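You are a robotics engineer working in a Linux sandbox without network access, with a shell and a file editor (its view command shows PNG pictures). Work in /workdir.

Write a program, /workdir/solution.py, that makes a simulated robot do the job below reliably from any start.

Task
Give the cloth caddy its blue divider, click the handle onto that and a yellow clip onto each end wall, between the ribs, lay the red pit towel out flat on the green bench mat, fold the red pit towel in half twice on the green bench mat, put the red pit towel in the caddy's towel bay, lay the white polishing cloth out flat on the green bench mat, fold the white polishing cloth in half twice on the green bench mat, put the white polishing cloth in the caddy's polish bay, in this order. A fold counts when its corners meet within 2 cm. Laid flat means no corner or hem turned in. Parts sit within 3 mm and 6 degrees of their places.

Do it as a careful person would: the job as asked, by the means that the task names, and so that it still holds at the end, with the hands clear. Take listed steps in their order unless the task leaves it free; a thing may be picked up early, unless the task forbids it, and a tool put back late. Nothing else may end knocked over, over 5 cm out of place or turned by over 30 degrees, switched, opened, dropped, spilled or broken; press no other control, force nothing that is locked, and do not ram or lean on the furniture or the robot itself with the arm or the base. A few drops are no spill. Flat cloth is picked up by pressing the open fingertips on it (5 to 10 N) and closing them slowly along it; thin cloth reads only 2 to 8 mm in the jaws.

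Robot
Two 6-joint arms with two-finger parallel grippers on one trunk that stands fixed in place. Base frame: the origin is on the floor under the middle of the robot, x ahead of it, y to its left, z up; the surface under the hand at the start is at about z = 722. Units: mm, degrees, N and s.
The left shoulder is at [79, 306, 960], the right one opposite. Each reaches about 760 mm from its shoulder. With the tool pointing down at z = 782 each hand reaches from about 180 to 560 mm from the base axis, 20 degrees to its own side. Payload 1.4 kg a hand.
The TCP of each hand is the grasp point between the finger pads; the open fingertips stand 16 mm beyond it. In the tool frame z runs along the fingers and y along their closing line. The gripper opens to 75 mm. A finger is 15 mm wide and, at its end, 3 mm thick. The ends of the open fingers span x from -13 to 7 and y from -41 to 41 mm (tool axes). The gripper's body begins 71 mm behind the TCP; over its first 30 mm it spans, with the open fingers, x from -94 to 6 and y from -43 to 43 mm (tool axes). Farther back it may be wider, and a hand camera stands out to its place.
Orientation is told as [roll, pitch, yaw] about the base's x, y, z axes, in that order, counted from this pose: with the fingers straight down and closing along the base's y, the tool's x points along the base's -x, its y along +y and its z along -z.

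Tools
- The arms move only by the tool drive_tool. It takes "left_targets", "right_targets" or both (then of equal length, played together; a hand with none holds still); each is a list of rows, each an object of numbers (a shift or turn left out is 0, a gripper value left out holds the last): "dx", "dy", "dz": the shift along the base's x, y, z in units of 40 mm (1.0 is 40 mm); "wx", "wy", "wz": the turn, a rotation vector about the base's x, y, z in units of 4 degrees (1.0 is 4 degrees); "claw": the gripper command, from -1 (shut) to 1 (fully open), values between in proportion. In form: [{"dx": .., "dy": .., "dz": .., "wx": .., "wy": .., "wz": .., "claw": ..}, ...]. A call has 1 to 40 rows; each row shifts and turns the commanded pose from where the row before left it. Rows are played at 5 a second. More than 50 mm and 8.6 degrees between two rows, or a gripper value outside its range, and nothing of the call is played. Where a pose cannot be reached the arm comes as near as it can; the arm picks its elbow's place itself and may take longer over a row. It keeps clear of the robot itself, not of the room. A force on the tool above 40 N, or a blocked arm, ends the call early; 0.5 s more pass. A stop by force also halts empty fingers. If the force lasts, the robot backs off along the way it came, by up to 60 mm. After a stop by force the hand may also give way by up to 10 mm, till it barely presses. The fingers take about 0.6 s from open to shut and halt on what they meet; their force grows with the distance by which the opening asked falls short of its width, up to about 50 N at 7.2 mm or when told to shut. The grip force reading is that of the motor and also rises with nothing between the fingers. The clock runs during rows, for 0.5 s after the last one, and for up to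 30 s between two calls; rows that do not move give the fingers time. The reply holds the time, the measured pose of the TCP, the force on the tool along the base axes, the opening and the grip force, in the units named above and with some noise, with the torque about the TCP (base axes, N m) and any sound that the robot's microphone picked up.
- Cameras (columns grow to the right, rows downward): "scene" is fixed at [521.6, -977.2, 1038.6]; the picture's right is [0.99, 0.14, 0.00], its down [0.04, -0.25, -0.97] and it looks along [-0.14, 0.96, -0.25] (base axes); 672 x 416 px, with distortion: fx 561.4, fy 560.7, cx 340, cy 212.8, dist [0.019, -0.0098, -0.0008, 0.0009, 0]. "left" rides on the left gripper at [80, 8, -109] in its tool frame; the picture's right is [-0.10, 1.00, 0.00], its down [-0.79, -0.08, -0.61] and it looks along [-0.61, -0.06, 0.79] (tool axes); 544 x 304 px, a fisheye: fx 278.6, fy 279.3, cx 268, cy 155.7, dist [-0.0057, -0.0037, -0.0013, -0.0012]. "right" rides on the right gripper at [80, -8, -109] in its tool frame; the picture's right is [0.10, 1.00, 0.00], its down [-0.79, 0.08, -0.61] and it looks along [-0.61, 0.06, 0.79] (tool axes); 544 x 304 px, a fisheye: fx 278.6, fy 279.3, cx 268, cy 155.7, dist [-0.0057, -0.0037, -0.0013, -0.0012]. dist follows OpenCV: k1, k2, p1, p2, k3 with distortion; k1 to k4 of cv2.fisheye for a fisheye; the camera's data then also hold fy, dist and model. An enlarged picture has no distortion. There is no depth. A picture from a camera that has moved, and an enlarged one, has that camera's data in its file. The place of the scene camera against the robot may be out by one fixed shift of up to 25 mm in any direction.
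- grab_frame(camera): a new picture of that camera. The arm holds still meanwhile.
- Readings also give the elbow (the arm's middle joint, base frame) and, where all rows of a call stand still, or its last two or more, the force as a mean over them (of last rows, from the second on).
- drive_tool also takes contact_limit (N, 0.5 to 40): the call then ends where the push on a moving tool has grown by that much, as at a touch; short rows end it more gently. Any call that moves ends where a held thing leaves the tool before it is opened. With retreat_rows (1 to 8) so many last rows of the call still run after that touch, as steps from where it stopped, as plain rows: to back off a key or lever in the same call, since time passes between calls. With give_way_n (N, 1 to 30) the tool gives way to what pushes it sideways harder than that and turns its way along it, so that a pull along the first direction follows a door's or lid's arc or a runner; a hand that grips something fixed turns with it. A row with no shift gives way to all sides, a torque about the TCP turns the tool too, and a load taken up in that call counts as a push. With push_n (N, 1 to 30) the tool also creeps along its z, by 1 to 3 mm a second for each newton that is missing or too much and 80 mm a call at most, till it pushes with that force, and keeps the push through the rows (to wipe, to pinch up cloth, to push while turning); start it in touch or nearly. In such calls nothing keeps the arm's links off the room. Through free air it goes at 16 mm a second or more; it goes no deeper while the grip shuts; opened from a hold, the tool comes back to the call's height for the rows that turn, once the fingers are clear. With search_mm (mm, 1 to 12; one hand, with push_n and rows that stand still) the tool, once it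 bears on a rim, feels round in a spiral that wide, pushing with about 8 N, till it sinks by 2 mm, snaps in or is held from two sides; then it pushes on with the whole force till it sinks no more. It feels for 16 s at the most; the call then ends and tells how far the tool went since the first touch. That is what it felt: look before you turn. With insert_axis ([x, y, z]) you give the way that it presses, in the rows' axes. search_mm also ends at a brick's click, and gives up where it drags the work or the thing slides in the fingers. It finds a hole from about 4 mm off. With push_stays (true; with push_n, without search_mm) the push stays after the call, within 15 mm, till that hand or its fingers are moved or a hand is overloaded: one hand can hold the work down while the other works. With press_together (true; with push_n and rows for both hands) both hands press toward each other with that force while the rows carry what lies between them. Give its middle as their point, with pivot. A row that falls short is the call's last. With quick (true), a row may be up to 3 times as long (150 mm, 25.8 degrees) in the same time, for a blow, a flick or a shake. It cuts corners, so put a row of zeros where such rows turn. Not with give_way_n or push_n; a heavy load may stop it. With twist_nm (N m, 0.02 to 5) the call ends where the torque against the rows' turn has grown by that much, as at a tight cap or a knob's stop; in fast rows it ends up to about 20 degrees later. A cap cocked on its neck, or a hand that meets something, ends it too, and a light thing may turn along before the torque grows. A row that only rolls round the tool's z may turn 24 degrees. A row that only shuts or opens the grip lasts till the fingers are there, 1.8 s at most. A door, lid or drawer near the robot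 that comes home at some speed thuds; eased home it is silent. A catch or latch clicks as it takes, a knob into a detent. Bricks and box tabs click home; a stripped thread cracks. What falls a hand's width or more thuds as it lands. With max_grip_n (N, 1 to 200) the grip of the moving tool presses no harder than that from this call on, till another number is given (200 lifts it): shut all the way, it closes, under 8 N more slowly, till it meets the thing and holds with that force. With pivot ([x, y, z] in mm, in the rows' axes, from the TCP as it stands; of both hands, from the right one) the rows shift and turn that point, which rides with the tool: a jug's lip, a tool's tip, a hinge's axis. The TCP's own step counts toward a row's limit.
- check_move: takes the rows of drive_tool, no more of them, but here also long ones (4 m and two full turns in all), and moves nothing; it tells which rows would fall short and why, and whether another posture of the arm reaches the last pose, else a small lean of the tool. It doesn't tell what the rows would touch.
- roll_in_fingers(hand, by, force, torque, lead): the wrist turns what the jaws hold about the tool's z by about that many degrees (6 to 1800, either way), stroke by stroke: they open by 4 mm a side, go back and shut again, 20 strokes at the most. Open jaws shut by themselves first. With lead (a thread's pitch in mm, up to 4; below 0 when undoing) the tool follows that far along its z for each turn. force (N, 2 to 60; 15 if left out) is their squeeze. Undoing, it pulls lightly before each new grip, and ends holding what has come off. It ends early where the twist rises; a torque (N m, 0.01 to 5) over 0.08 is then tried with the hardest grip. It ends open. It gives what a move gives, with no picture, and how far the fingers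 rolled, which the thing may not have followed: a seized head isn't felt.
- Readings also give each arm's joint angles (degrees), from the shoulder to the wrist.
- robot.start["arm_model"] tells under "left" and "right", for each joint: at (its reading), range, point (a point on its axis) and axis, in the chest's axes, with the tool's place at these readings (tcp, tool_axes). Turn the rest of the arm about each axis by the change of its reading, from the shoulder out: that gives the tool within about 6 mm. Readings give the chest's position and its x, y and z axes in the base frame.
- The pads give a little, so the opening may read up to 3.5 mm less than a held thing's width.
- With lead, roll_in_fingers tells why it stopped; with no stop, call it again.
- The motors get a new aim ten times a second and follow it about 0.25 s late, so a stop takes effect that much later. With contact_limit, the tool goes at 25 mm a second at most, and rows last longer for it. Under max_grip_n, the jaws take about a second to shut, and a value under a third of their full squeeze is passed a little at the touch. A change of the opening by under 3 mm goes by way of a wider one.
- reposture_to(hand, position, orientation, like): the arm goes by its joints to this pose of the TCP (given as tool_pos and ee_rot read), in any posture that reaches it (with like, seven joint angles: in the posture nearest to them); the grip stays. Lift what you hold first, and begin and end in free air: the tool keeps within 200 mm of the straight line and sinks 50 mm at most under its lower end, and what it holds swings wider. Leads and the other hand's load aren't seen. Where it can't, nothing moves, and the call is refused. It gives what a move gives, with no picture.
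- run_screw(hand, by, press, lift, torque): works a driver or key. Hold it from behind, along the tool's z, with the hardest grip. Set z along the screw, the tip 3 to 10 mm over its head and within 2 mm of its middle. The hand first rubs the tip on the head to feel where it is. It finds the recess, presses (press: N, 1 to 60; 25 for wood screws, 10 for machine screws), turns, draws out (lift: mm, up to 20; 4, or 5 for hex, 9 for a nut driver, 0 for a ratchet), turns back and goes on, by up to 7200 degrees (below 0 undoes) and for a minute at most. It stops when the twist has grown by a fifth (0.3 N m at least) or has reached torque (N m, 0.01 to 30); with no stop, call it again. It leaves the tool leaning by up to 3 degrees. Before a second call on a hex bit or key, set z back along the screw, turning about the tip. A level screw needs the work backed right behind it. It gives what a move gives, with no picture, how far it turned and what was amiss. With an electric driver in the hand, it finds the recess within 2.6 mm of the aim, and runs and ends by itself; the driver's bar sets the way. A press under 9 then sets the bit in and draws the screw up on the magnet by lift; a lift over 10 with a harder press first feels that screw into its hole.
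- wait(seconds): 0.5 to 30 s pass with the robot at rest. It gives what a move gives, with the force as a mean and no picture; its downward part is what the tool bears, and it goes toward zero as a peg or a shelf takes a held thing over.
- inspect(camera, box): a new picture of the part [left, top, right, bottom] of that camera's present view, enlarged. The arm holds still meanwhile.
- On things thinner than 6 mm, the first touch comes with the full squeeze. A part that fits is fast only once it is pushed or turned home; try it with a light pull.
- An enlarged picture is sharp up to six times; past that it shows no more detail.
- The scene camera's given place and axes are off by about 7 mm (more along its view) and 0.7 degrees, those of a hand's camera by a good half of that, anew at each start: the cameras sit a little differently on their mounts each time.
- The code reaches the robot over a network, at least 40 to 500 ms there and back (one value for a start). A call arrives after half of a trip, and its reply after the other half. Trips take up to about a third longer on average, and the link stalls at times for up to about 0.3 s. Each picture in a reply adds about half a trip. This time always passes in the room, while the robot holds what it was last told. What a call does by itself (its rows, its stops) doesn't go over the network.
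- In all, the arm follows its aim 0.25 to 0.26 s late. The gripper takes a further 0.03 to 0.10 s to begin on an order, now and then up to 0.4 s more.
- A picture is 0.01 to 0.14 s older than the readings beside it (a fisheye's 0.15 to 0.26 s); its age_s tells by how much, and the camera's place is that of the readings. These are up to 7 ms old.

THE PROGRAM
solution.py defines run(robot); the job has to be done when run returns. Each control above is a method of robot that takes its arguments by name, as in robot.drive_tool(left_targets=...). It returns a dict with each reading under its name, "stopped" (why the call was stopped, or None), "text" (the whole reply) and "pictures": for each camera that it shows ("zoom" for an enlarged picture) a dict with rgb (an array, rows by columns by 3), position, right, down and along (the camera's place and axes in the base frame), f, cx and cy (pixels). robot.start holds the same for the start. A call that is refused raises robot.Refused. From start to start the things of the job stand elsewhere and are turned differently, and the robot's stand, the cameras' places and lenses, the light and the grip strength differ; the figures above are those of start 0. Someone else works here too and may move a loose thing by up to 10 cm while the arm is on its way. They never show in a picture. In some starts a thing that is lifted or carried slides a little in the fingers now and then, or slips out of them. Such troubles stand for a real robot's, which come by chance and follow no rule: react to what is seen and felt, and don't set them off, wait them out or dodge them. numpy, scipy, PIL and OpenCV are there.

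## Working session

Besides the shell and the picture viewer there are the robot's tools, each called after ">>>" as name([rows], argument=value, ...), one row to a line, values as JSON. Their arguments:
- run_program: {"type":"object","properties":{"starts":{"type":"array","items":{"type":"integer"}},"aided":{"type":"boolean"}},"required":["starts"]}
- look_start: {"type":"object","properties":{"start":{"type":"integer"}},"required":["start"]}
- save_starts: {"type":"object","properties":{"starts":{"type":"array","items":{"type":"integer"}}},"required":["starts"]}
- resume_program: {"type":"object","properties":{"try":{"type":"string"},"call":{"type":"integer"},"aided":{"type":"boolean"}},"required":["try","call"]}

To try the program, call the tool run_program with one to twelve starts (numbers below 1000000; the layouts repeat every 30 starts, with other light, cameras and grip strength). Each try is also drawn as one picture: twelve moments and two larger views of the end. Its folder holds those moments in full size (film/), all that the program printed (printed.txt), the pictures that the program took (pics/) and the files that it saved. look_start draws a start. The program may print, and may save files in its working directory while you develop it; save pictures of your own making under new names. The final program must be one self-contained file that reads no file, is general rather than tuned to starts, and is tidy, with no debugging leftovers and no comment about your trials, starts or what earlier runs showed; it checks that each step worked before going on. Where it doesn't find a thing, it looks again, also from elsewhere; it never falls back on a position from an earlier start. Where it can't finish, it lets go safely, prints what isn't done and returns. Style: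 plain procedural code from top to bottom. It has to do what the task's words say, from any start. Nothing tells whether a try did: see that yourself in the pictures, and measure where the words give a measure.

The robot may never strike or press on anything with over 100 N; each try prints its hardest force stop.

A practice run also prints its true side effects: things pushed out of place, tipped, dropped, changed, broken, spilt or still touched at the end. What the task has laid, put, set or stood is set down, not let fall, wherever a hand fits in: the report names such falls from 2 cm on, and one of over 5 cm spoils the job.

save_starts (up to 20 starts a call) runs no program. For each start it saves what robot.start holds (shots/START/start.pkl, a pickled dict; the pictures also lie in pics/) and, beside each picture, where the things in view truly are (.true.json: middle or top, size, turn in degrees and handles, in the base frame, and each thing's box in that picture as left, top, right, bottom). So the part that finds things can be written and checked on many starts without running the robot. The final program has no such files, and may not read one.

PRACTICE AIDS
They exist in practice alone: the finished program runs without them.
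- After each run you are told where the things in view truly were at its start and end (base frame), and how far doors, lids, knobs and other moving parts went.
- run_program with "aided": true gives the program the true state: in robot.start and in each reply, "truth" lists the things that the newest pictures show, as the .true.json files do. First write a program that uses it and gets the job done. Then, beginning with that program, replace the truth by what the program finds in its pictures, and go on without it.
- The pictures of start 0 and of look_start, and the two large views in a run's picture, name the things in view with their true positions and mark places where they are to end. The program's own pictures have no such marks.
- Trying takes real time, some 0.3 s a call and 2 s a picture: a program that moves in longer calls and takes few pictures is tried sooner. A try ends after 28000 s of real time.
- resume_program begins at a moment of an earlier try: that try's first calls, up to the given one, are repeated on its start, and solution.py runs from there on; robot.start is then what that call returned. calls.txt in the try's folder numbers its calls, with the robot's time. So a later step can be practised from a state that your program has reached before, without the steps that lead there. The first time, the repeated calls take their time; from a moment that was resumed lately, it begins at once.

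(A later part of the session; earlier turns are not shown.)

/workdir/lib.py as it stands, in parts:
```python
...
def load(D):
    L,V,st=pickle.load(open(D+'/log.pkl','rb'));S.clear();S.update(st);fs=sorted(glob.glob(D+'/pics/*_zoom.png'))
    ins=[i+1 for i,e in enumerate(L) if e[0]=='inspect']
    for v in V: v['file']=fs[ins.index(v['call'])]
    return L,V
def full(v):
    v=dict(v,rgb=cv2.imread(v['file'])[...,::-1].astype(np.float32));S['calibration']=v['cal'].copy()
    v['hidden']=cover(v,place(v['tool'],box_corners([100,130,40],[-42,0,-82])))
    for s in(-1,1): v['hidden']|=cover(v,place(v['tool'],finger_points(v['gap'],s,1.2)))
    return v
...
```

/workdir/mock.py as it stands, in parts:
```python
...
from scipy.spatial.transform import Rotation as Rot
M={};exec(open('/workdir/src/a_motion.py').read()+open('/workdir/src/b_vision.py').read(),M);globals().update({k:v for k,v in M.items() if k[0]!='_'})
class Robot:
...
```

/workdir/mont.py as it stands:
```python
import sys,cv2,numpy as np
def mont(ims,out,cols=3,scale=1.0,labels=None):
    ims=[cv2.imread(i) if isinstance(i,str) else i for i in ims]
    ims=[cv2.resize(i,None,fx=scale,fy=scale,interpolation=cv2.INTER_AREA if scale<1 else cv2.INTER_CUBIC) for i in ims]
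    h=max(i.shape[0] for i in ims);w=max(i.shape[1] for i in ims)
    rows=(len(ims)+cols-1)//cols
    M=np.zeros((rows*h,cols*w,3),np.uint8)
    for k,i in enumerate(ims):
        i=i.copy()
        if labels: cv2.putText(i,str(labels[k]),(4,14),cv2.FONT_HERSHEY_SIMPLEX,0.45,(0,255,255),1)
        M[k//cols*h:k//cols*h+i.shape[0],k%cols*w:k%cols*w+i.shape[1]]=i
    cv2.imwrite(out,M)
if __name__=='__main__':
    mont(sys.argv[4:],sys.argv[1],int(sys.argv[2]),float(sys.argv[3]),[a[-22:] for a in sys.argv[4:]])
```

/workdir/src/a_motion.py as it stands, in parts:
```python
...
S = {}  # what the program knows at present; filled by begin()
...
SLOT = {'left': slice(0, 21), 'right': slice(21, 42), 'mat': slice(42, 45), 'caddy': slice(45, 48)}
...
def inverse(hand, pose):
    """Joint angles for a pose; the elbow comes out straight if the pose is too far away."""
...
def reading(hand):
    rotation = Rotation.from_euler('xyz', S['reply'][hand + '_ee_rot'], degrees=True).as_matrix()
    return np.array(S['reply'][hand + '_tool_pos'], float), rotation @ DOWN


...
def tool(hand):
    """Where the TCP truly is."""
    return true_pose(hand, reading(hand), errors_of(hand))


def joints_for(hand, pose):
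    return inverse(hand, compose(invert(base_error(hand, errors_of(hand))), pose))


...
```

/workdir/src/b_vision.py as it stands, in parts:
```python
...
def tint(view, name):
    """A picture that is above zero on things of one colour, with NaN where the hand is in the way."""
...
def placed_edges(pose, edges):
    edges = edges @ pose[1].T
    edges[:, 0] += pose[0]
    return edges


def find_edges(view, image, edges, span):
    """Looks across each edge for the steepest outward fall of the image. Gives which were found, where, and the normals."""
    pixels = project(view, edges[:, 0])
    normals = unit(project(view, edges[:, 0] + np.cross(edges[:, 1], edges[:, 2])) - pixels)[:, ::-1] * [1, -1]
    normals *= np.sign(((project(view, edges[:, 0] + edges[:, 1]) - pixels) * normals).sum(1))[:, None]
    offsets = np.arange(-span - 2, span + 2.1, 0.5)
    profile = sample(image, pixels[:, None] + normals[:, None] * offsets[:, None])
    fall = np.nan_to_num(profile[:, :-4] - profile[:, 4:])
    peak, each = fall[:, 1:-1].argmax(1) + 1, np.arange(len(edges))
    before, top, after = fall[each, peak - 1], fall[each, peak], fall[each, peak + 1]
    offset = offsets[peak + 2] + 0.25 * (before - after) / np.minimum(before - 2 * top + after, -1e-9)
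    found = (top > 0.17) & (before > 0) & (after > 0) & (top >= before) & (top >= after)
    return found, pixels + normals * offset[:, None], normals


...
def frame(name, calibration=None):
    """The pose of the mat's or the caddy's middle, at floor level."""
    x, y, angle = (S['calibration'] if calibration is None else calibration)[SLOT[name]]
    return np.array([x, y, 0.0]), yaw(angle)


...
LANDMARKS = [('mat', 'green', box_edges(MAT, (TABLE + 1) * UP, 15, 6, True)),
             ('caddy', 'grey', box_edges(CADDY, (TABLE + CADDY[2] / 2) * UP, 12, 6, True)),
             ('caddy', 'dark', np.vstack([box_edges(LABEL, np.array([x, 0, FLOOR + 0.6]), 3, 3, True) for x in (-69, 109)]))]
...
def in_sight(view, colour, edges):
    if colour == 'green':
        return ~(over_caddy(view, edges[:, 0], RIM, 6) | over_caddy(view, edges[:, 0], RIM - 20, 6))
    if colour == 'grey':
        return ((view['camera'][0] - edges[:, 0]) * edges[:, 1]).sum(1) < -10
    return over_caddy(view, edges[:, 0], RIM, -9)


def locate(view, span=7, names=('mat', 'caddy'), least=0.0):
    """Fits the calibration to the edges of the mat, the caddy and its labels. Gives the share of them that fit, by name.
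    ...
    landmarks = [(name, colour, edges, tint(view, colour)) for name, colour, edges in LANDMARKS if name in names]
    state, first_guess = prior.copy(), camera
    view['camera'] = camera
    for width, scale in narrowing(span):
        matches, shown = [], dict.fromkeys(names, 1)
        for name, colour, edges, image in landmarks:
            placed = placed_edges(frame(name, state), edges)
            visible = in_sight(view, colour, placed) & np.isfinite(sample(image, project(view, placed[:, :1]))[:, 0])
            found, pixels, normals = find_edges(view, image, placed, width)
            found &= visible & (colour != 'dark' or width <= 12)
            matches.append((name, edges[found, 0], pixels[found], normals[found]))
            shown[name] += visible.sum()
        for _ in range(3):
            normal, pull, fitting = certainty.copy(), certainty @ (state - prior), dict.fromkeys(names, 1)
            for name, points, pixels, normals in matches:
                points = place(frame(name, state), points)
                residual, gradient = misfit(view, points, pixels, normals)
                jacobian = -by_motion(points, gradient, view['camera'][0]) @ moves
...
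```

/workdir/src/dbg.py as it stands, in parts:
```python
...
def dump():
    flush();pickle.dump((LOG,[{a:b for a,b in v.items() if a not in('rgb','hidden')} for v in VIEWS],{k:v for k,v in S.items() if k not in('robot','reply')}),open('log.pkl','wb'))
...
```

```bash
cd /workdir; for s in 10 13 15 17 18 24 25 29 4; do echo == $s; grep -h -A1 'settle' runs/007_start$s/log.txt | grep -v '^--' | paste - - | sed 's/settle//; s/  */ /g' | cut -c1-130; done; cat lib.py show.py
```

```text
== 10
33 left False 9 [-1.0 0.5 1.4]	34 seen 0.94 [-2.7 3.7 1.8] [0.1 0.1 0.2]
42 left True 8 [0.2 0.2 0.4]	43 seen 0.95 [-1.3 2.1 0.9] [ 0.1 -0.2 -0.2]
52 left False 9 [-1.7 1.6 -3.9]	53 seen 0.05 [-1.4 1.7 -4.8] [ 0.3 0.4 -0.0]
62 left False 9 [-2.4 0.7 -2.5]	63 seen 0.07 [-2.4 0.1 -3.2] [0.1 0.6 0.1]
72 right False 9 [0.7 0.3 1.3]	73 seen 0.1 [-1.4 1.0 0.3] [0.1 0.0 0.3]
78 right True 5 [-0.2 -0.3 -0.4]	79 seen 0.67 [-0.7 -0.6 -4.6] [-0.3 0.4 -0.1]
== 13
32 left True 8 [ 0.1 0.1 -0.5]	33 seen 0.52 [-2.3 0.3 -0.5] [-0.1 -0.1 0.0]
40 left True 7 [0.0 0.2 0.1]	41 seen 0.8 [-0.8 0.0 -0.1] [-0.2 0.0 -0.0]
50 left False 9 [-0.3 -0.7 -0.8]	51 seen 0.05 [-0.6 -1.2 -0.3] [-0.3 0.1 -0.5]
55 left True 4 [-0.3 0.2 -0.4]	56 seen 0.01 [-0.7 0.3 -0.0] [-0.1 -0.0 0.2]
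65 right False 9 [1.4 3.0 1.3]	66 seen 0.09 [0.9 2.7 0.9] [ 0.6 -0.2 0.2]
75 right False 9 [-1.0 -0.4 -0.7]	76 seen 0.12 [-2.1 -0.4 -0.8] [-0.2 0.3 0.3]
== 15
33 left False 9 [-0.7 0.5 -0.7]	34 seen 0.9 [-0.3 2.5 -0.5] [ 0.1 0.1 -0.1]
43 left False 9 [-0.8 0.4 -1.0]	44 seen 0.89 [-0.6 2.5 -0.4] [ 0.1 0.2 -0.1]
47 left True 3 [-0.0 -0.1 -0.1]	48 seen 0.05 [-0.1 -0.3 -1.5] [-0.2 -0.1 0.2]
57 left False 9 [1.2 0.2 0.7]	58 seen 0.08 [ 1.0 -0.8 -0.5] [ 0.3 -0.2 -0.2]
67 right False 9 [-1.0 -2.7 -0.9]	68 seen 0.71 [-0.9 -3.1 -3.3] [-0.9 0.6 0.2]
73 right True 5 [0.2 0.3 0.1]	74 seen 0.7 [-1.0 1.1 -0.3] [0.3 0.1 0.3]
== 17
29 left True 5 [ 0.1 -0.3 -0.3]	30 seen 0.96 [ 2.3 -1.2 0.2] [-0.0 -0.0 -0.2]
39 left False 9 [-0.9 0.6 -0.4]	40 seen 0.97 [ 0.8 -0.2 0.1] [ 0.1 0.0 -0.1]
43 left True 3 [ 0.3 -0.3 0.4]	44 seen 0.94 [-1.4 -0.7 -2.1] [-0.1 0.3 -0.0]
53 left False 9 [-1.3 1.6 -1.2]	54 seen 0.92 [-2.1 1.2 -2.7] [0.4 0.6 0.2]
63 right False 9 [-0.8 -0.9 -1.5]	64 seen 0.56 [-1.7 -2.0 -6.1] [-0.5 0.3 0.0]
69 right True 5 [ 0.3 -0.3 -0.2]	70 seen 0.65 [-1.1 -0.2 -1.9] [-0.1 0.3 0.1]
== 18
27 left True 3 [-0.4 -0.2 0.2]	28 seen 0.87 [ 1.9 0.6 -0.1] [ 0.3 -0.1 -0.0]
31 left True 3 [-0.2 0.2 0.4]	32 seen 0.9 [2.0 0.8 0.1] [-0.0 0.2 -0.1]
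41 left False 9 [-1.3 0.8 -0.9]	42 seen 0.84 [-1.0 -0.5 -3.2] [-0.5 0.4 0.3]
51 left False 9 [-1.3 1.2 -1.8]	52 seen 0.86 [-1.1 0.8 -3.7] [0.3 0.3 0.1]
61 right False 9 [-0.7 -0.3 -0.2]	62 seen 0.16 [-1.7 1.2 -0.5] [-0.2 0.1 0.3]
71 right True 9 [-0.2 0.0 -0.1]	72 seen 0.17 [-1.2 0.8 -1.1] [0.1 0.0 0.2]
== 24
33 left False 9 [-0.9 -0.4 -1.3]	34 seen 0.91 [-1.9 2.0 -0.9] [ 0.0 0.2 -0.0]
37 left True 3 [ 0.1 -0.0 0.3]	38 seen 0.93 [-0.5 1.5 0.2] [0.1 0.3 0.1]
47 left False 9 [-0.6 -0.5 -1.3]	48 seen 0.05 [-0.7 -0.8 -1.1] [-0.1 0.2 -0.4]
57 left False 9 [ 1.0 2.0 -0.1]	58 seen 0.05 [ 0.8 1.5 -0.1] [-0.0 0.2 -0.0]
67 right False 9 [0.9 1.3 0.3]	68 seen 0.87 [ 2.7 -1.0 -3.6] [-0.5 -0.2 0.0]
75 right True 7 [-0.2 0.5 0.1]	76 seen 0.78 [-0.9 1.2 0.2] [ 0.3 0.0 -0.2]
== 25
30 left True 6 [-0.1 0.4 -0.3]	31 seen 0.82 [-1.5 1.1 -0.2] [0.2 0.0 0.0]
40 left False 9 [ 0.8 -0.5 2.2]	41 seen 0.84 [-0.8 -0.6 2.3] [-0.1 -0.2 0.3]
50 left False 9 [-0.2 -0.4 -0.6]	51 seen 0.08 [-1.0 -0.2 -0.6] [-0.4 0.1 0.4]
60 left False 9 [-1.3 2.5 -3.3]	61 seen 0.06 [-1.8 2.2 -2.9] [0.4 0.1 0.3]
66 right True 5 [-0.3 -0.0 -0.2]	67 seen 0.14 [-1.8 1.1 -1.1] [0.3 0.5 0.0]
76 right False 9 [0.4 0.4 0.9]	77 seen 0.74 [ 2.9 -1.2 -3.5] [-1.0 0.4 0.1]
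== 29
36 left False 9 [-2.2 2.4 -1.7]	37 seen 0.89 [-0.6 3.0 -2.3] [ 0.3 0.7 -0.4]
42 left True 5 [ 0.0 -0.5 -0.2]	43 seen 0.88 [1.8 1.4 0.0] [-0.0 -0.1 0.2]
52 left False 9 [ 0.6 -1.6 0.1]	53 seen 0.91 [ 0.2 -1.6 -3.4] [-0.3 0.3 -0.2]
62 left False 9 [ 3.3 -1.3 8.4]	63 seen 0.93 [ 4.0 -1.0 7.3] [-0.3 -0.9 0.2]
72 right False 9 [0.8 2.2 1.8]	73 seen 0.4 [-2.4 4.7 -1.3] [ 0.6 -0.1 0.7]
82 right False 9 [-1.0 -1.2 -1.5]	83 seen 0.59 [-2.7 0.8 -2.2] [ 0.4 0.3 -0.2]
== 4
33 left False 9 [ 1.2 -2.1 2.8]	34 seen 0.92 [ 1.3 -1.3 3.1] [-0.2 -0.2 -0.1]
41 left True 7 [0.3 0.0 0.3]	42 seen 0.89 [-1.4 1.1 0.4] [0.2 0.1 0.1]
51 left False 9 [-0.9 0.3 -1.2]	52 seen 0.08 [-1.8 0.6 -0.8] [0.2 0.2 0.1]
55 left True 3 [-0.2 -0.0 -0.0]	56 seen 0.01 [-0.9 0.0 0.3] [-0.2 0.3 0.0]
65 right False 9 [2.0 1.9 2.4]	66 seen 0.56 [ 3.3 2.8 -1.0] [0.1 0.2 0.1]
71 right True 5 [-0.5 -0.3 0.0]	72 seen 0.56 [-1.2 0.4 -1.0] [-0.2 0.3 0.2]
import glob,pickle,os,sys,json
from mont import mont
exec(''.join(open(f).read() for f in sorted(glob.glob('/workdir/src/[a-d]_*.py'))))
np.set_printoptions(suppress=True,linewidth=200,precision=1,floatmode='fixed')
def load(D):
    L,V,st=pickle.load(open(D+'/log.pkl','rb'));S.clear();S.update(st);fs=sorted(glob.glob(D+'/pics/*_zoom.png'))
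    ins=[i+1 for i,e in enumerate(L) if e[0]=='inspect']
    for v in V: v['file']=fs[ins.index(v['call'])]
    return L,V
def full(v):
    v=dict(v,rgb=cv2.imread(v['file'])[...,::-1].astype(np.float32));S['calibration']=v['cal'].copy()
    v['hidden']=cover(v,place(v['tool'],box_corners([100,130,40],[-42,0,-82])))
    for s in(-1,1): v['hidden']|=cover(v,place(v['tool'],finger_points(v['gap'],s,1.2)))
    return v
def dots(im,v,P,col,r=1):
    for u in project(v,np.reshape(P,(-1,3))):
        if abs(u).max()<2000: cv2.circle(im,tuple((u*8).round().astype(int).tolist()),int(r*8),col,-1,cv2.LINE_AA,3)
def overlay(v):
    v=full(v);im=cv2.imread(v['file'])
    for n,c,e in LANDMARKS: e=placed_edges(frame(n),e);dots(im,v,e[in_sight(v,c,e),0],(0,0,255),.7)
    cv2.drawContours(im,cv2.findContours(np.uint8(v['hidden']),0,1)[0],-1,(255,0,255))
    for n,p in v.get('parts',[]): dots(im,v,placed_edges(p,part_edges(n))[:,0],(255,0,0) if n!='divider' else (0,255,255),.7)
    return im
exec(open('/workdir/lib.py').read())
L,V=load(sys.argv[1]);V=eval('V['+sys.argv[2]+']') if ':' in sys.argv[2] else [v for v in V if v['call'] in eval('['+sys.argv[2]+']')]
n=min(len(V),int(sys.argv[3]) if len(sys.argv)>3 else 4)
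mont([overlay(v) for v in V],'/workdir/v/a.png',n,min(1,3.3/n),['%d %s'%(v['call'],v['who'][-30:]) for v in V])
```

```bash
cd /workdir; python3 show.py runs/007_start13 0:20 4; ls runs/007_start13/pics | head -5
```

```text
000_left.json
000_left.png
000_right.json
000_right.png
000_scene.json
```

View /workdir/v/a.png

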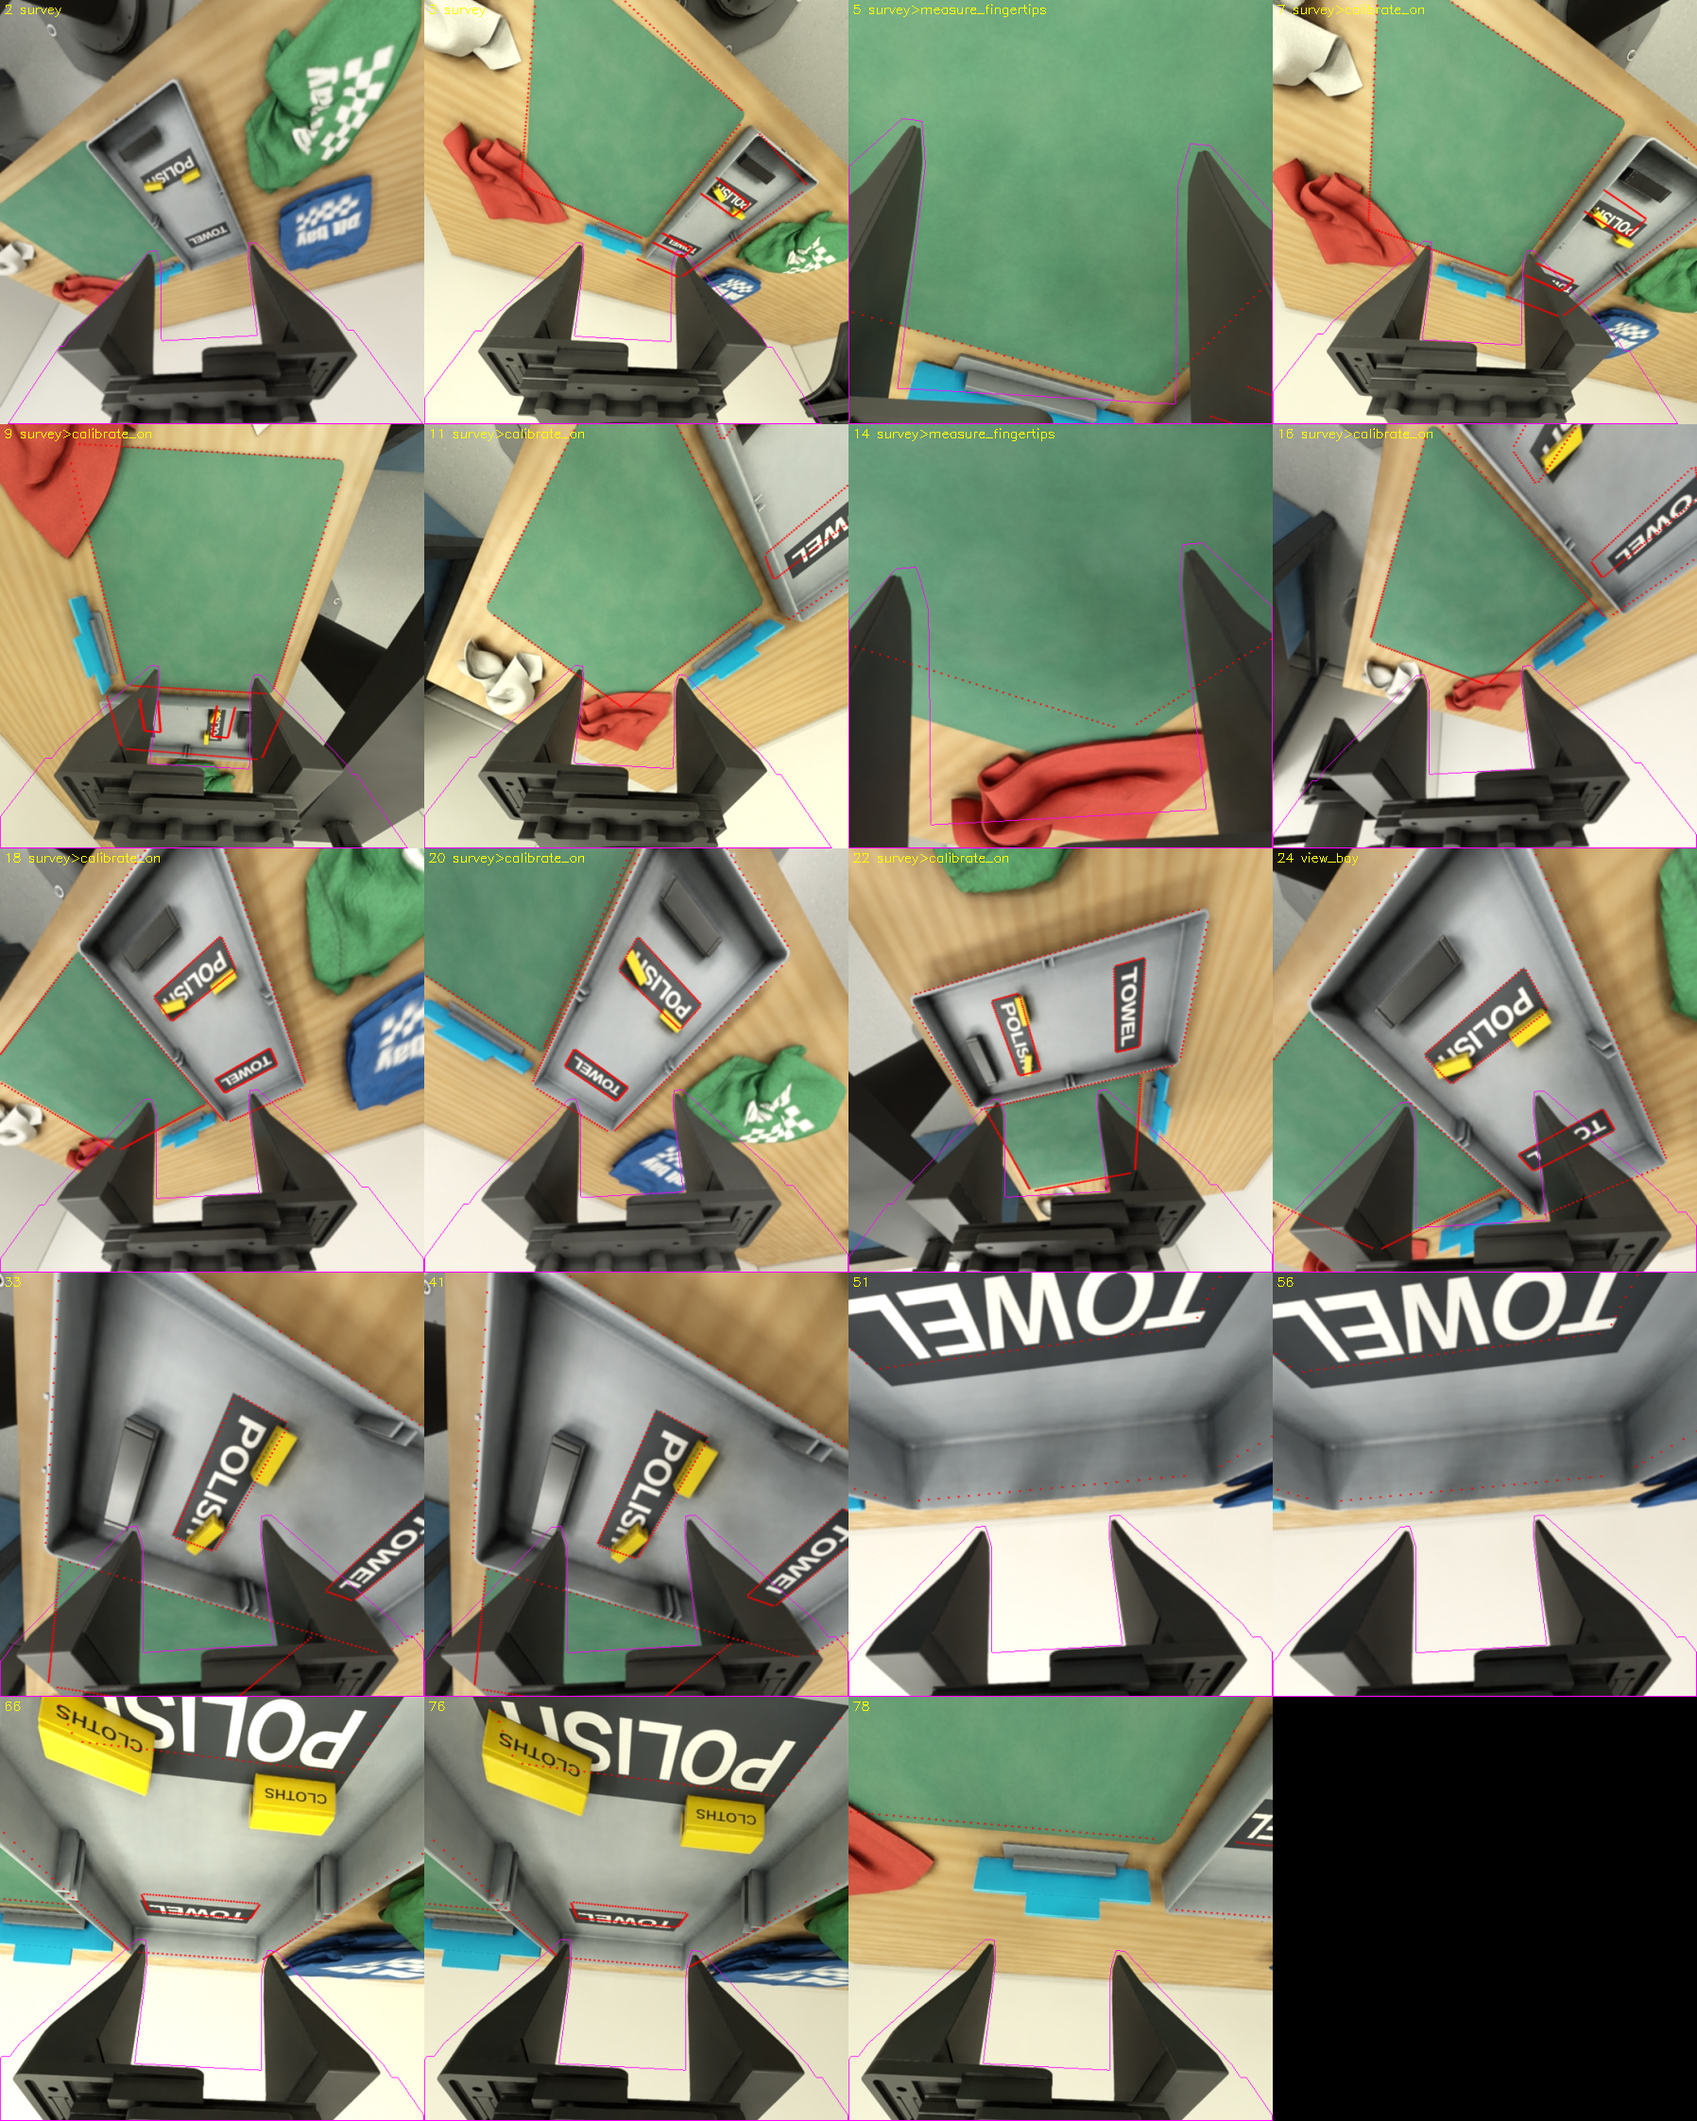

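```bash
cd /workdir; cat > t17.py <<'E'
exec(open('/workdir/lib.py').read())
np.set_printoptions(precision=2)
for D,h,a,b in(('007_start29','left',52,62),('007_start4','left',24,33),('007_start13','right',56,65)):
    L,V=load('runs/'+D);print(D)
    prev=None
    for i in range(a,b):
        n,k,d,cmd,who,t,g,cal=L[i]
        if n!='drive_tool':continue
        S['reply']=d;S['command']=cmd;S['calibration']=cal
        q=inverse(h,reading(h));c=inverse(h,cmd[h]);miss=joints_for(h,g[h])-joints_for(h,tool(h))
        print(i,len(k[h+'_targets']),'c-q',c-q,'dq',(q-prev) if prev is not None else 0*q,'miss',miss);prev=q
E
python3 t17.py
```

```text
007_start29
53 2 c-q [-0.35 -1.46  0.01 -0.70 -0.80 -0.43] dq [-0.00  0.00  0.00  0.00  0.00 -0.00] miss [-0.01 -0.42 -0.94  0.03 -0.08 -0.06]
54 2 c-q [-0.26 -1.81 -0.98 -0.80 -0.42 -0.32] dq [-0.08 -0.07 -0.62  0.10 -0.38 -0.11] miss [ 0.09 -0.35 -0.37 -0.08  0.32  0.07]
55 2 c-q [ 0.26 -2.07 -0.88 -0.74  0.71 -0.38] dq [ 0.33 -0.08 -0.47 -0.07  0.30  0.06] miss [ 0.05 -0.27  0.10 -0.02  0.24  0.00]
56 2 c-q [ 0.28 -1.99  0.84 -0.94  0.93 -0.31] dq [-0.02 -0.08 -0.02  0.20  0.02 -0.06] miss [ 0.08 -0.19  0.22 -0.22  0.22  0.08]
57 2 c-q [ 0.29 -1.85  0.67 -0.97  0.44 -0.34] dq [ 0.07 -0.14  0.39 -0.19  0.71  0.02] miss [ 0.01 -0.05 -0.17 -0.03 -0.50  0.05]
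58 2 c-q [ 0.28 -1.80 -0.96 -0.84 -0.64 -0.38] dq [ 0.01 -0.06  0.08 -0.13 -0.55  0.04] miss [-0.00  0.01 -0.35  0.10 -0.17  0.00]
59 2 c-q [ 0.26 -1.37 -1.33 -0.10 -0.82 -0.36] dq [ 0.02 -0.42  0.03 -0.74  0.00 -0.02] miss [-0.02  0.43 -0.38  0.89 -0.18  0.03]
60 2 c-q [ 0.29  1.16 -1.40  1.10 -0.79 -0.42] dq [-0.02  0.11 -0.31  0.44 -0.21  0.06] miss [ 0.01  0.44 -0.06  0.56  0.03 -0.04]
61 2 c-q [ 0.31  1.58 -0.88  1.19 -0.56 -0.38] dq [-0.03  0.02 -0.51  0.46 -0.23 -0.04] miss [0.04 0.42 0.45 0.09 0.26 0.01]
007_start4
24 8 c-q [-0.35  1.44  0.21 -0.24  0.61  0.68] dq [-0.00  0.00  0.00  0.00  0.00  0.00] miss [-0.02  0.40 -0.72  0.47 -0.12  0.18]
25 2 c-q [-0.34  1.41 -1.29  0.85  0.57  0.68] dq [-0.01  0.43 -0.12  0.32  0.04  0.00] miss [-0.00 -0.03 -0.68  0.29 -0.15  0.18]
26 2 c-q [-0.34  1.19 -1.15  0.80 -0.63  0.59] dq [ 0.00  0.22 -0.82  0.33 -0.23  0.10] miss [-0.00 -0.26  0.14 -0.05 -0.15  0.08]
27 2 c-q [-0.34 -0.98  0.91  0.37 -0.70  0.59] dq [-0.00 -0.10 -0.04  0.43 -0.08  0.00] miss [-0.00 -0.28  0.28 -0.49 -0.08  0.08]
28 2 c-q [-0.30 -1.19  0.20 -0.35 -0.66  0.43] dq [-0.04 -0.06  0.99 -0.73 -0.04  0.16] miss [ 0.05 -0.21 -0.73  0.11 -0.03 -0.10]
29 2 c-q [ 0.21 -1.33 -1.07 -0.23 -0.60  0.39] dq [ 0.34 -0.07 -0.34 -0.13 -0.06  0.03] miss [-0.02 -0.14 -0.47  0.24  0.03 -0.13]
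30 2 c-q [ 0.12 -1.45 -1.27  0.84 -0.65  0.41] dq [ 0.09 -0.02 -0.27  0.10  0.05 -0.01] miss [-0.15 -0.12 -0.20  0.27 -0.03 -0.12]
31 2 c-q [-0.23 -1.32 -1.32  0.92 -0.61  0.36] dq [-0.35 -0.26 -0.15  0.19 -0.04  0.05] miss [-0.01  0.14 -0.05  0.08  0.02 -0.17]
32 2 c-q [-0.16  0.92 -0.82  0.56 -0.63  0.43] dq [-0.07  0.05 -0.51  0.36  0.02 -0.07] miss [ 0.09  0.21  0.45 -0.28 -0.01 -0.09]
007_start13
56 17 c-q [ 0.15  1.31  0.55 -0.78  1.00  0.09] dq [0.00 0.00 0.00 0.00 0.00 0.00] miss [-0.26  0.27 -0.35 -0.02  0.28  0.04]
57 2 c-q [-0.30  1.19 -0.92 -0.81  1.00  0.08] dq [-0.40  0.39 -0.14  0.04  0.27  0.01] miss [-0.10 -0.12 -0.30 -0.05  0.00  0.03]
58 2 c-q [-0.31 -0.90 -0.93 -0.94  0.92  0.05] dq [-0.10 -0.05 -0.30  0.12  0.09  0.03] miss [-0.01 -0.19 -0.01 -0.18 -0.08 -0.03]
59 2 c-q [-0.31 -1.08 -0.46 -1.07  0.82  0.03] dq [ 0.01 -0.02 -0.47 -0.04  0.10  0.02] miss [-0.02 -0.18  0.46 -0.14 -0.18 -0.06]
60 2 c-q [-0.32 -1.14  0.34 -0.64 -0.73  0.09] dq [ 0.01 -0.11  0.83 -0.57 -0.16 -0.06] miss [-0.03 -0.06 -0.28  0.43 -0.26  0.04]
61 2 c-q [-0.29 -1.21 -0.94  1.15 -0.73  0.11] dq [-0.04  0.00 -0.05 -0.07 -0.26 -0.02] miss [ 0.02 -0.07 -0.32  0.66 -0.00  0.07]
62 2 c-q [-0.31 -1.27 -1.20  0.82 -0.72  0.04] dq [ 0.03 -0.01 -0.06  0.99 -0.01  0.07] miss [-0.02 -0.06 -0.26 -0.33  0.01 -0.04]
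63 2 c-q [-0.27 -1.30 -1.14 -0.93 -0.61  0.08] dq [-0.04 -0.03 -0.33 -0.07 -0.11 -0.04] miss [ 0.04 -0.03  0.06 -0.42  0.12  0.02]
64 2 c-q [-0.28 -1.33 -0.95 -0.47  0.78  0.05] dq [ 0.00  0.03 -0.19 -0.88  0.05  0.03] miss [ 0.03 -0.06  0.25  0.46  0.31 -0.03]
```

```bash
cd /workdir; cat > t18.py <<'E'
exec(open('/workdir/lib.py').read())
ims=[];lab=[]
cols={'wood':(0,120,200),'grey':(160,160,160),'green':(0,160,0),'dark':(60,0,60),'blue':(255,120,0),'yellow':(0,255,255),'red':(0,0,255)}
for D,idx in(('13',[3,11,16]),('7',[3,11,16]),('24',[3,11,14]),('10',[3,11,16]),('29',[4,12,17])):
    L,V=load('runs/007_start'+D)
    for i in idx:
        v=full(V[i]);im=cv2.imread(v['file']);c=np.zeros_like(im)
        for n,col in cols.items(): c[tint(v,n)>0]=col
        ims+=[im,c];lab+=[D+' %d'%i,'']
mont(ims,'v/a.png',6,.62,lab)
E
python3 t18.py
```

```text
(no output)
```

View /workdir/v/a.png

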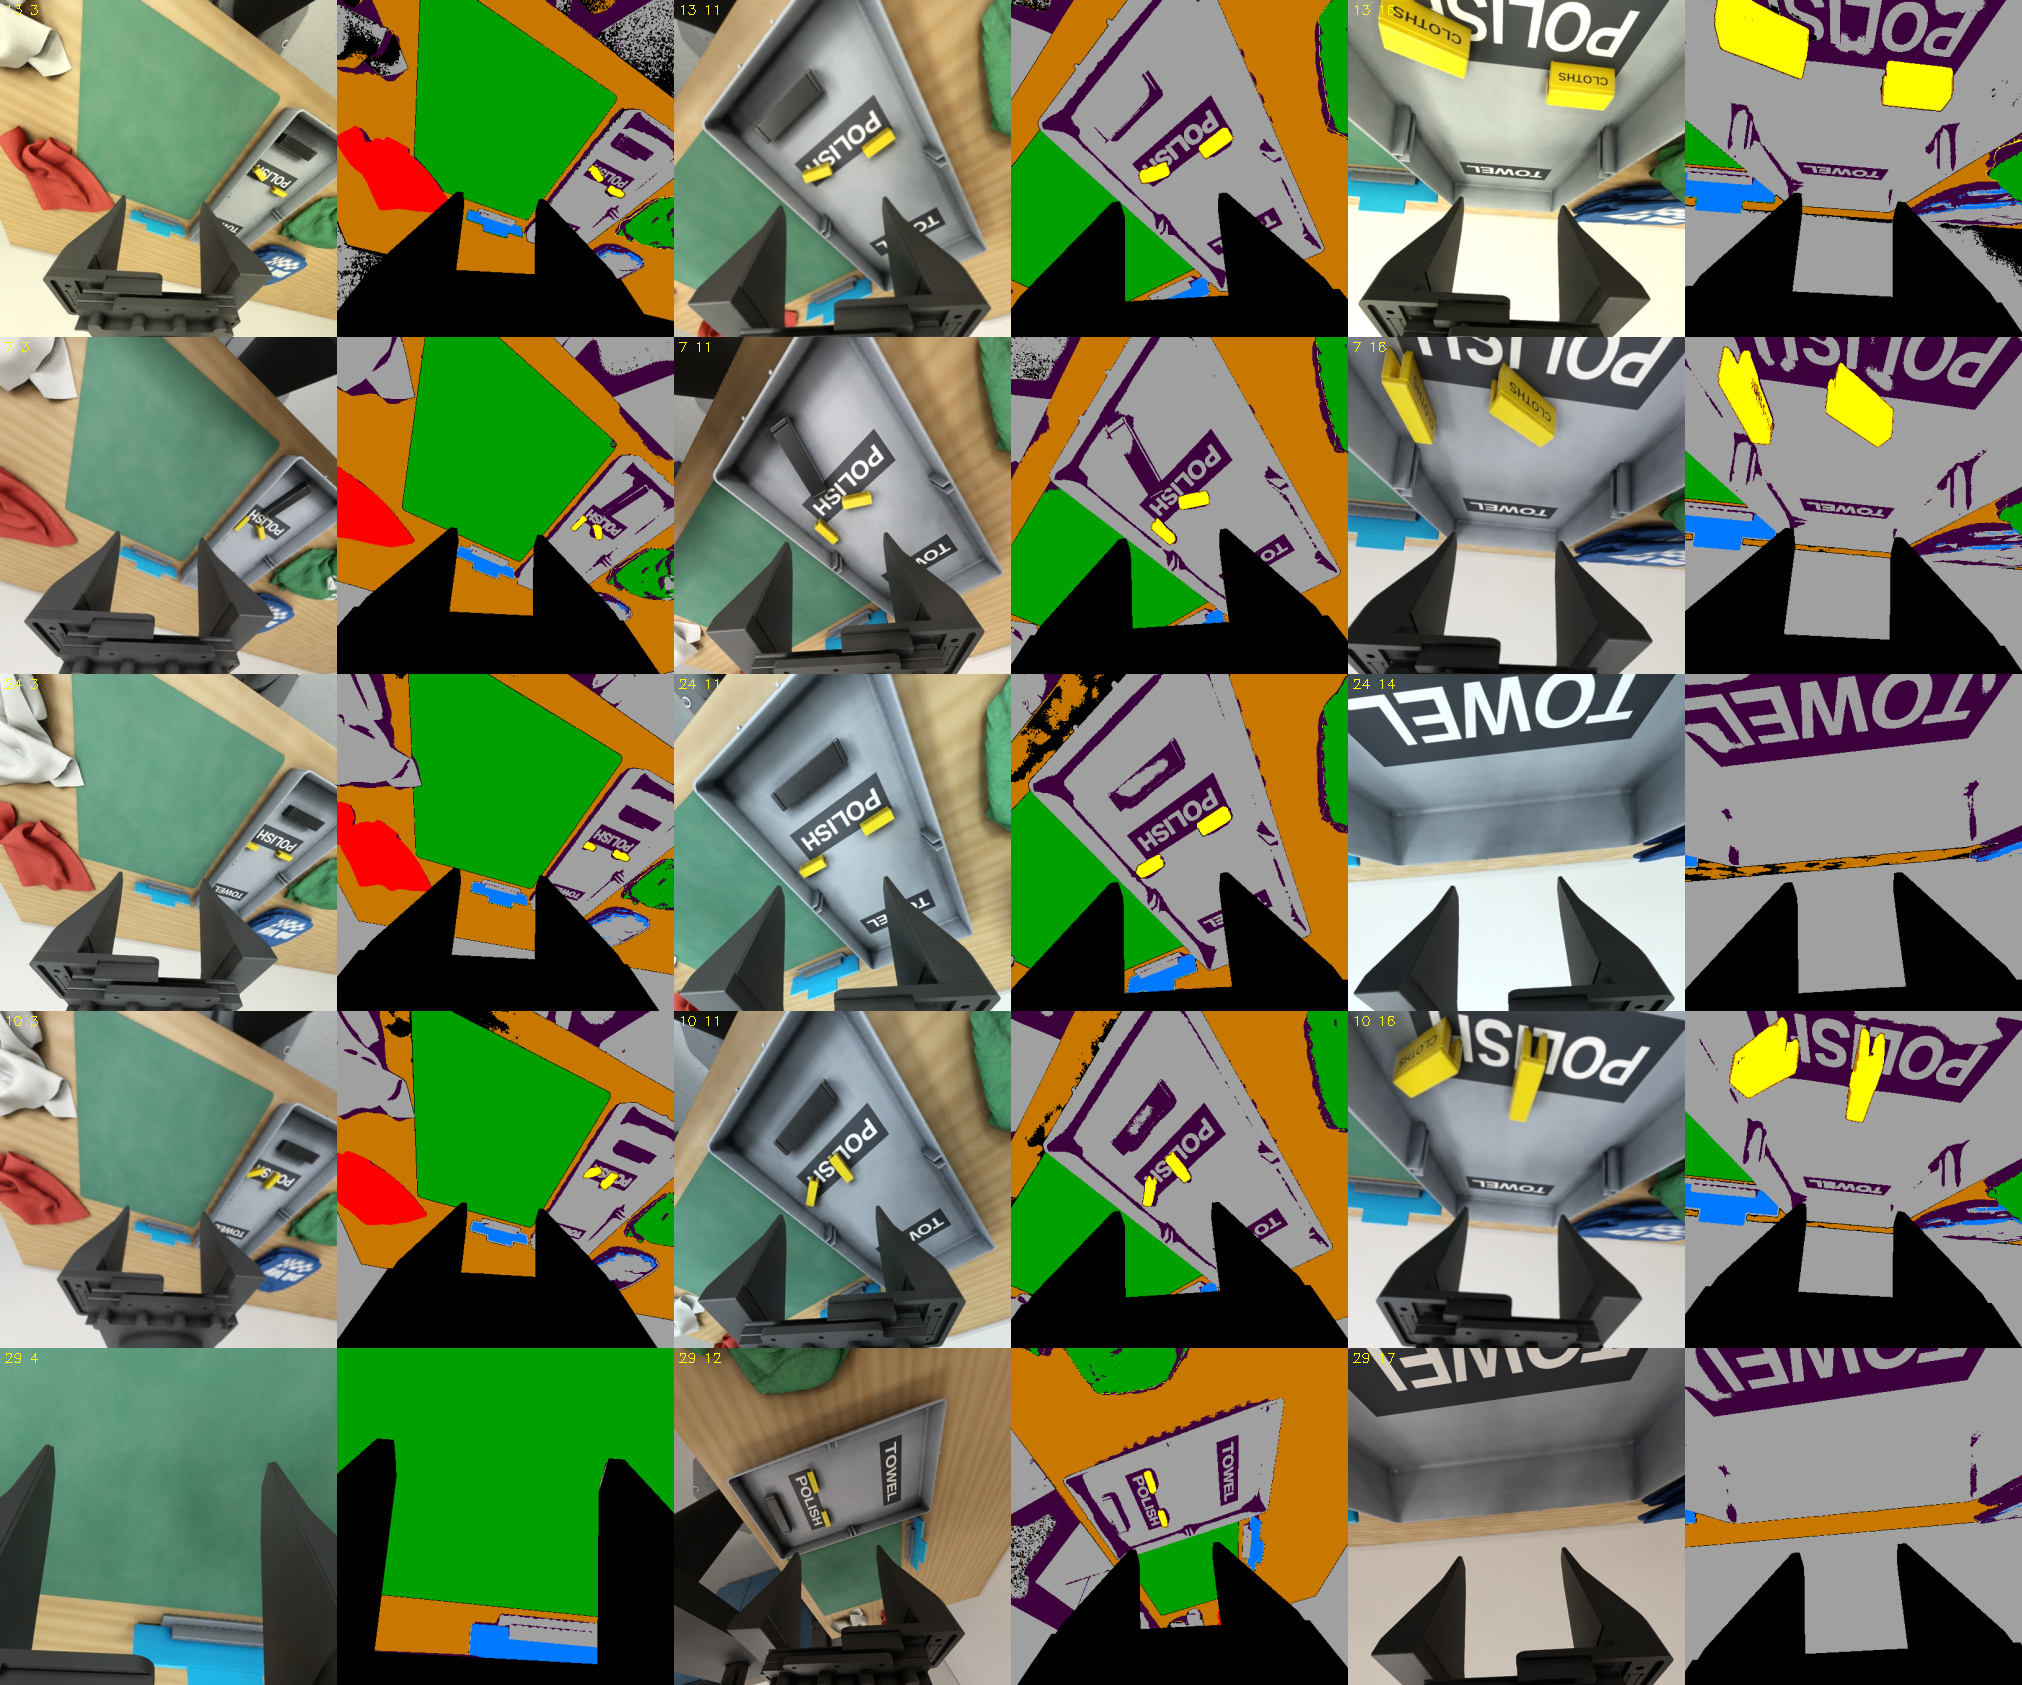

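```bash
cd /workdir; python3 - <<'E'
import re
s=open('src/b_vision.py').read()
s=s.replace("""    fall = np.nan_to_num(profile[:, :-4] - profile[:, 4:])
    peak, each""","""    fall = np.nan_to_num(profile[:, :-4] - profile[:, 4:])
    border = np.nancumsum(np.clip(10 * profile, -0.5, 1), axis=1).argmax(1)
    if outermost:
        fall[np.abs(offsets[2:-2] - offsets[border, None]) > 4] = 0
    peak, each""").replace("def find_edges(view, image, edges, span):","def find_edges(view, image, edges, span, outermost=False):")
s=s.replace("""find_edges(view, image, placed, width)
            found &= visible & (colour != 'dark' or width <= 12)""","""find_edges(view, image, placed, width, colour == 'dark' and width > 4)
            found &= visible""")
open('src/b_vision.py','w').write(s)
E
cat > t19.py <<'E'
exec(open('/workdir/lib.py').read())
OBS={}
for D in sorted(glob.glob('runs/007_*')):
    L,V=load(D);cal=S['calibration'].copy();cov=S['covariance'].copy();obs=[];out=[]
    tr={t['name']:t for e in L for t in e[2].get('truth',[])}
    for v in V[2:]:
        if 'fingertips' in v['who']: continue
        v=full(v);S['calibration']=cal.copy();S['command']=L[v['call']-1][3];c=cov.copy();s=SLOT[v['hand']].start
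        c[s+6:s+12,s+6:s+12]+=np.diag([25,25,25,.3,.3,.3]);S['covariance']=c
        sh=locate(v,45);out.append('%d/%d'%(sh['mat']*100,sh['caddy']*100))
        M=[]
        for name,colour,edges in LANDMARKS:
            im=tint(v,colour);pl=placed_edges(frame(name),edges);f,px,n=find_edges(v,im,pl,4);f&=in_sight(v,colour,pl)
            M.append((name,colour,edges[f],px[f],n[f]))
        obs.append(dict({k:v[k] for k in('hand','read','f','centre','call')},cmd=S['command'],M=M))
    OBS[D]=dict(obs=obs,mount=S['mount'],mat=tr['green bench mat'],caddy=tr['cloth caddy'],cal=cal);print(D,' '.join(out))
pickle.dump(OBS,open('obs3.pkl','wb'));print(tr['green bench mat'],tr['cloth caddy'])
E
python3 t19.py
```

```text
runs/007_start0 97/91 98/91 99/100 100/97 100/94 96/95 98/94 96/95 90/93 100/93 100/87 100/93 100/84 100/85 100/89
runs/007_start1 100/86 100/84 98/100 100/99 99/93 100/94 98/93 98/93 100/91 100/92 100/69 100/87 100/84 100/86 100/97
runs/007_start10 98/91 99/87 100/92 100/94 98/95 100/96 94/94 97/93 100/93 100/95 100/68 100/78 100/84 100/86 100/88
runs/007_start13 89/88 89/90 89/98 92/98 99/93 100/94 97/92 97/91 100/89 100/90 100/82 100/85 100/56 100/59 91/96
runs/007_start15 99/85 99/85 98/98 100/95 99/91 100/92 92/91 97/93 92/90 100/89 100/78 100/93 100/67 100/64 100/97
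runs/007_start17 99/99 98/98 99/75 100/94 98/97 100/97 94/97 94/95 90/96 87/96 100/95 100/98 100/79 100/83 100/96
runs/007_start18 99/80 99/76 99/70 99/91 94/92 100/92 95/91 96/91 100/87 90/88 100/97 100/91 100/66 100/63 100/96
runs/007_start24 94/93 96/92 97/94 96/98 91/96 100/93 94/93 97/95 100/91 91/93 100/82 100/80 100/85 100/87 100/96
runs/007_start25 97/81 96/80 97/100 99/93 99/86 97/90 98/86 97/89 92/82 100/84 100/90 100/76 100/68 100/66 100/97
runs/007_start29 96/86 100/89 98/93 98/81 100/98 93/95 100/96 97/92 97/90 98/90 100/88 90/87 100/96 100/98 100/76 100/76 100/100
runs/007_start4 99/82 99/83 98/100 100/96 99/91 100/91 95/90 95/92 92/91 91/88 100/75 100/95 100/68 100/71 100/97
runs/007_start7 99/80 99/77 100/96 100/95 98/93 100/94 92/93 96/90 92/90 90/89 100/86 100/79 100/88 100/87 100/93
{'name': 'green bench mat', 'top': [385.0, -175.0, 724.0], 'size': [326.0, 316.0], 'yaw': -90.0} {'name': 'cloth caddy', 'centre': [410.0, 93.0, 744.0], 'size': [178.0, 363.0, 44.0], 'yaw': -90.0, 'tilt': 0, 'foot_top_z': [722.0, 766.0]}
```

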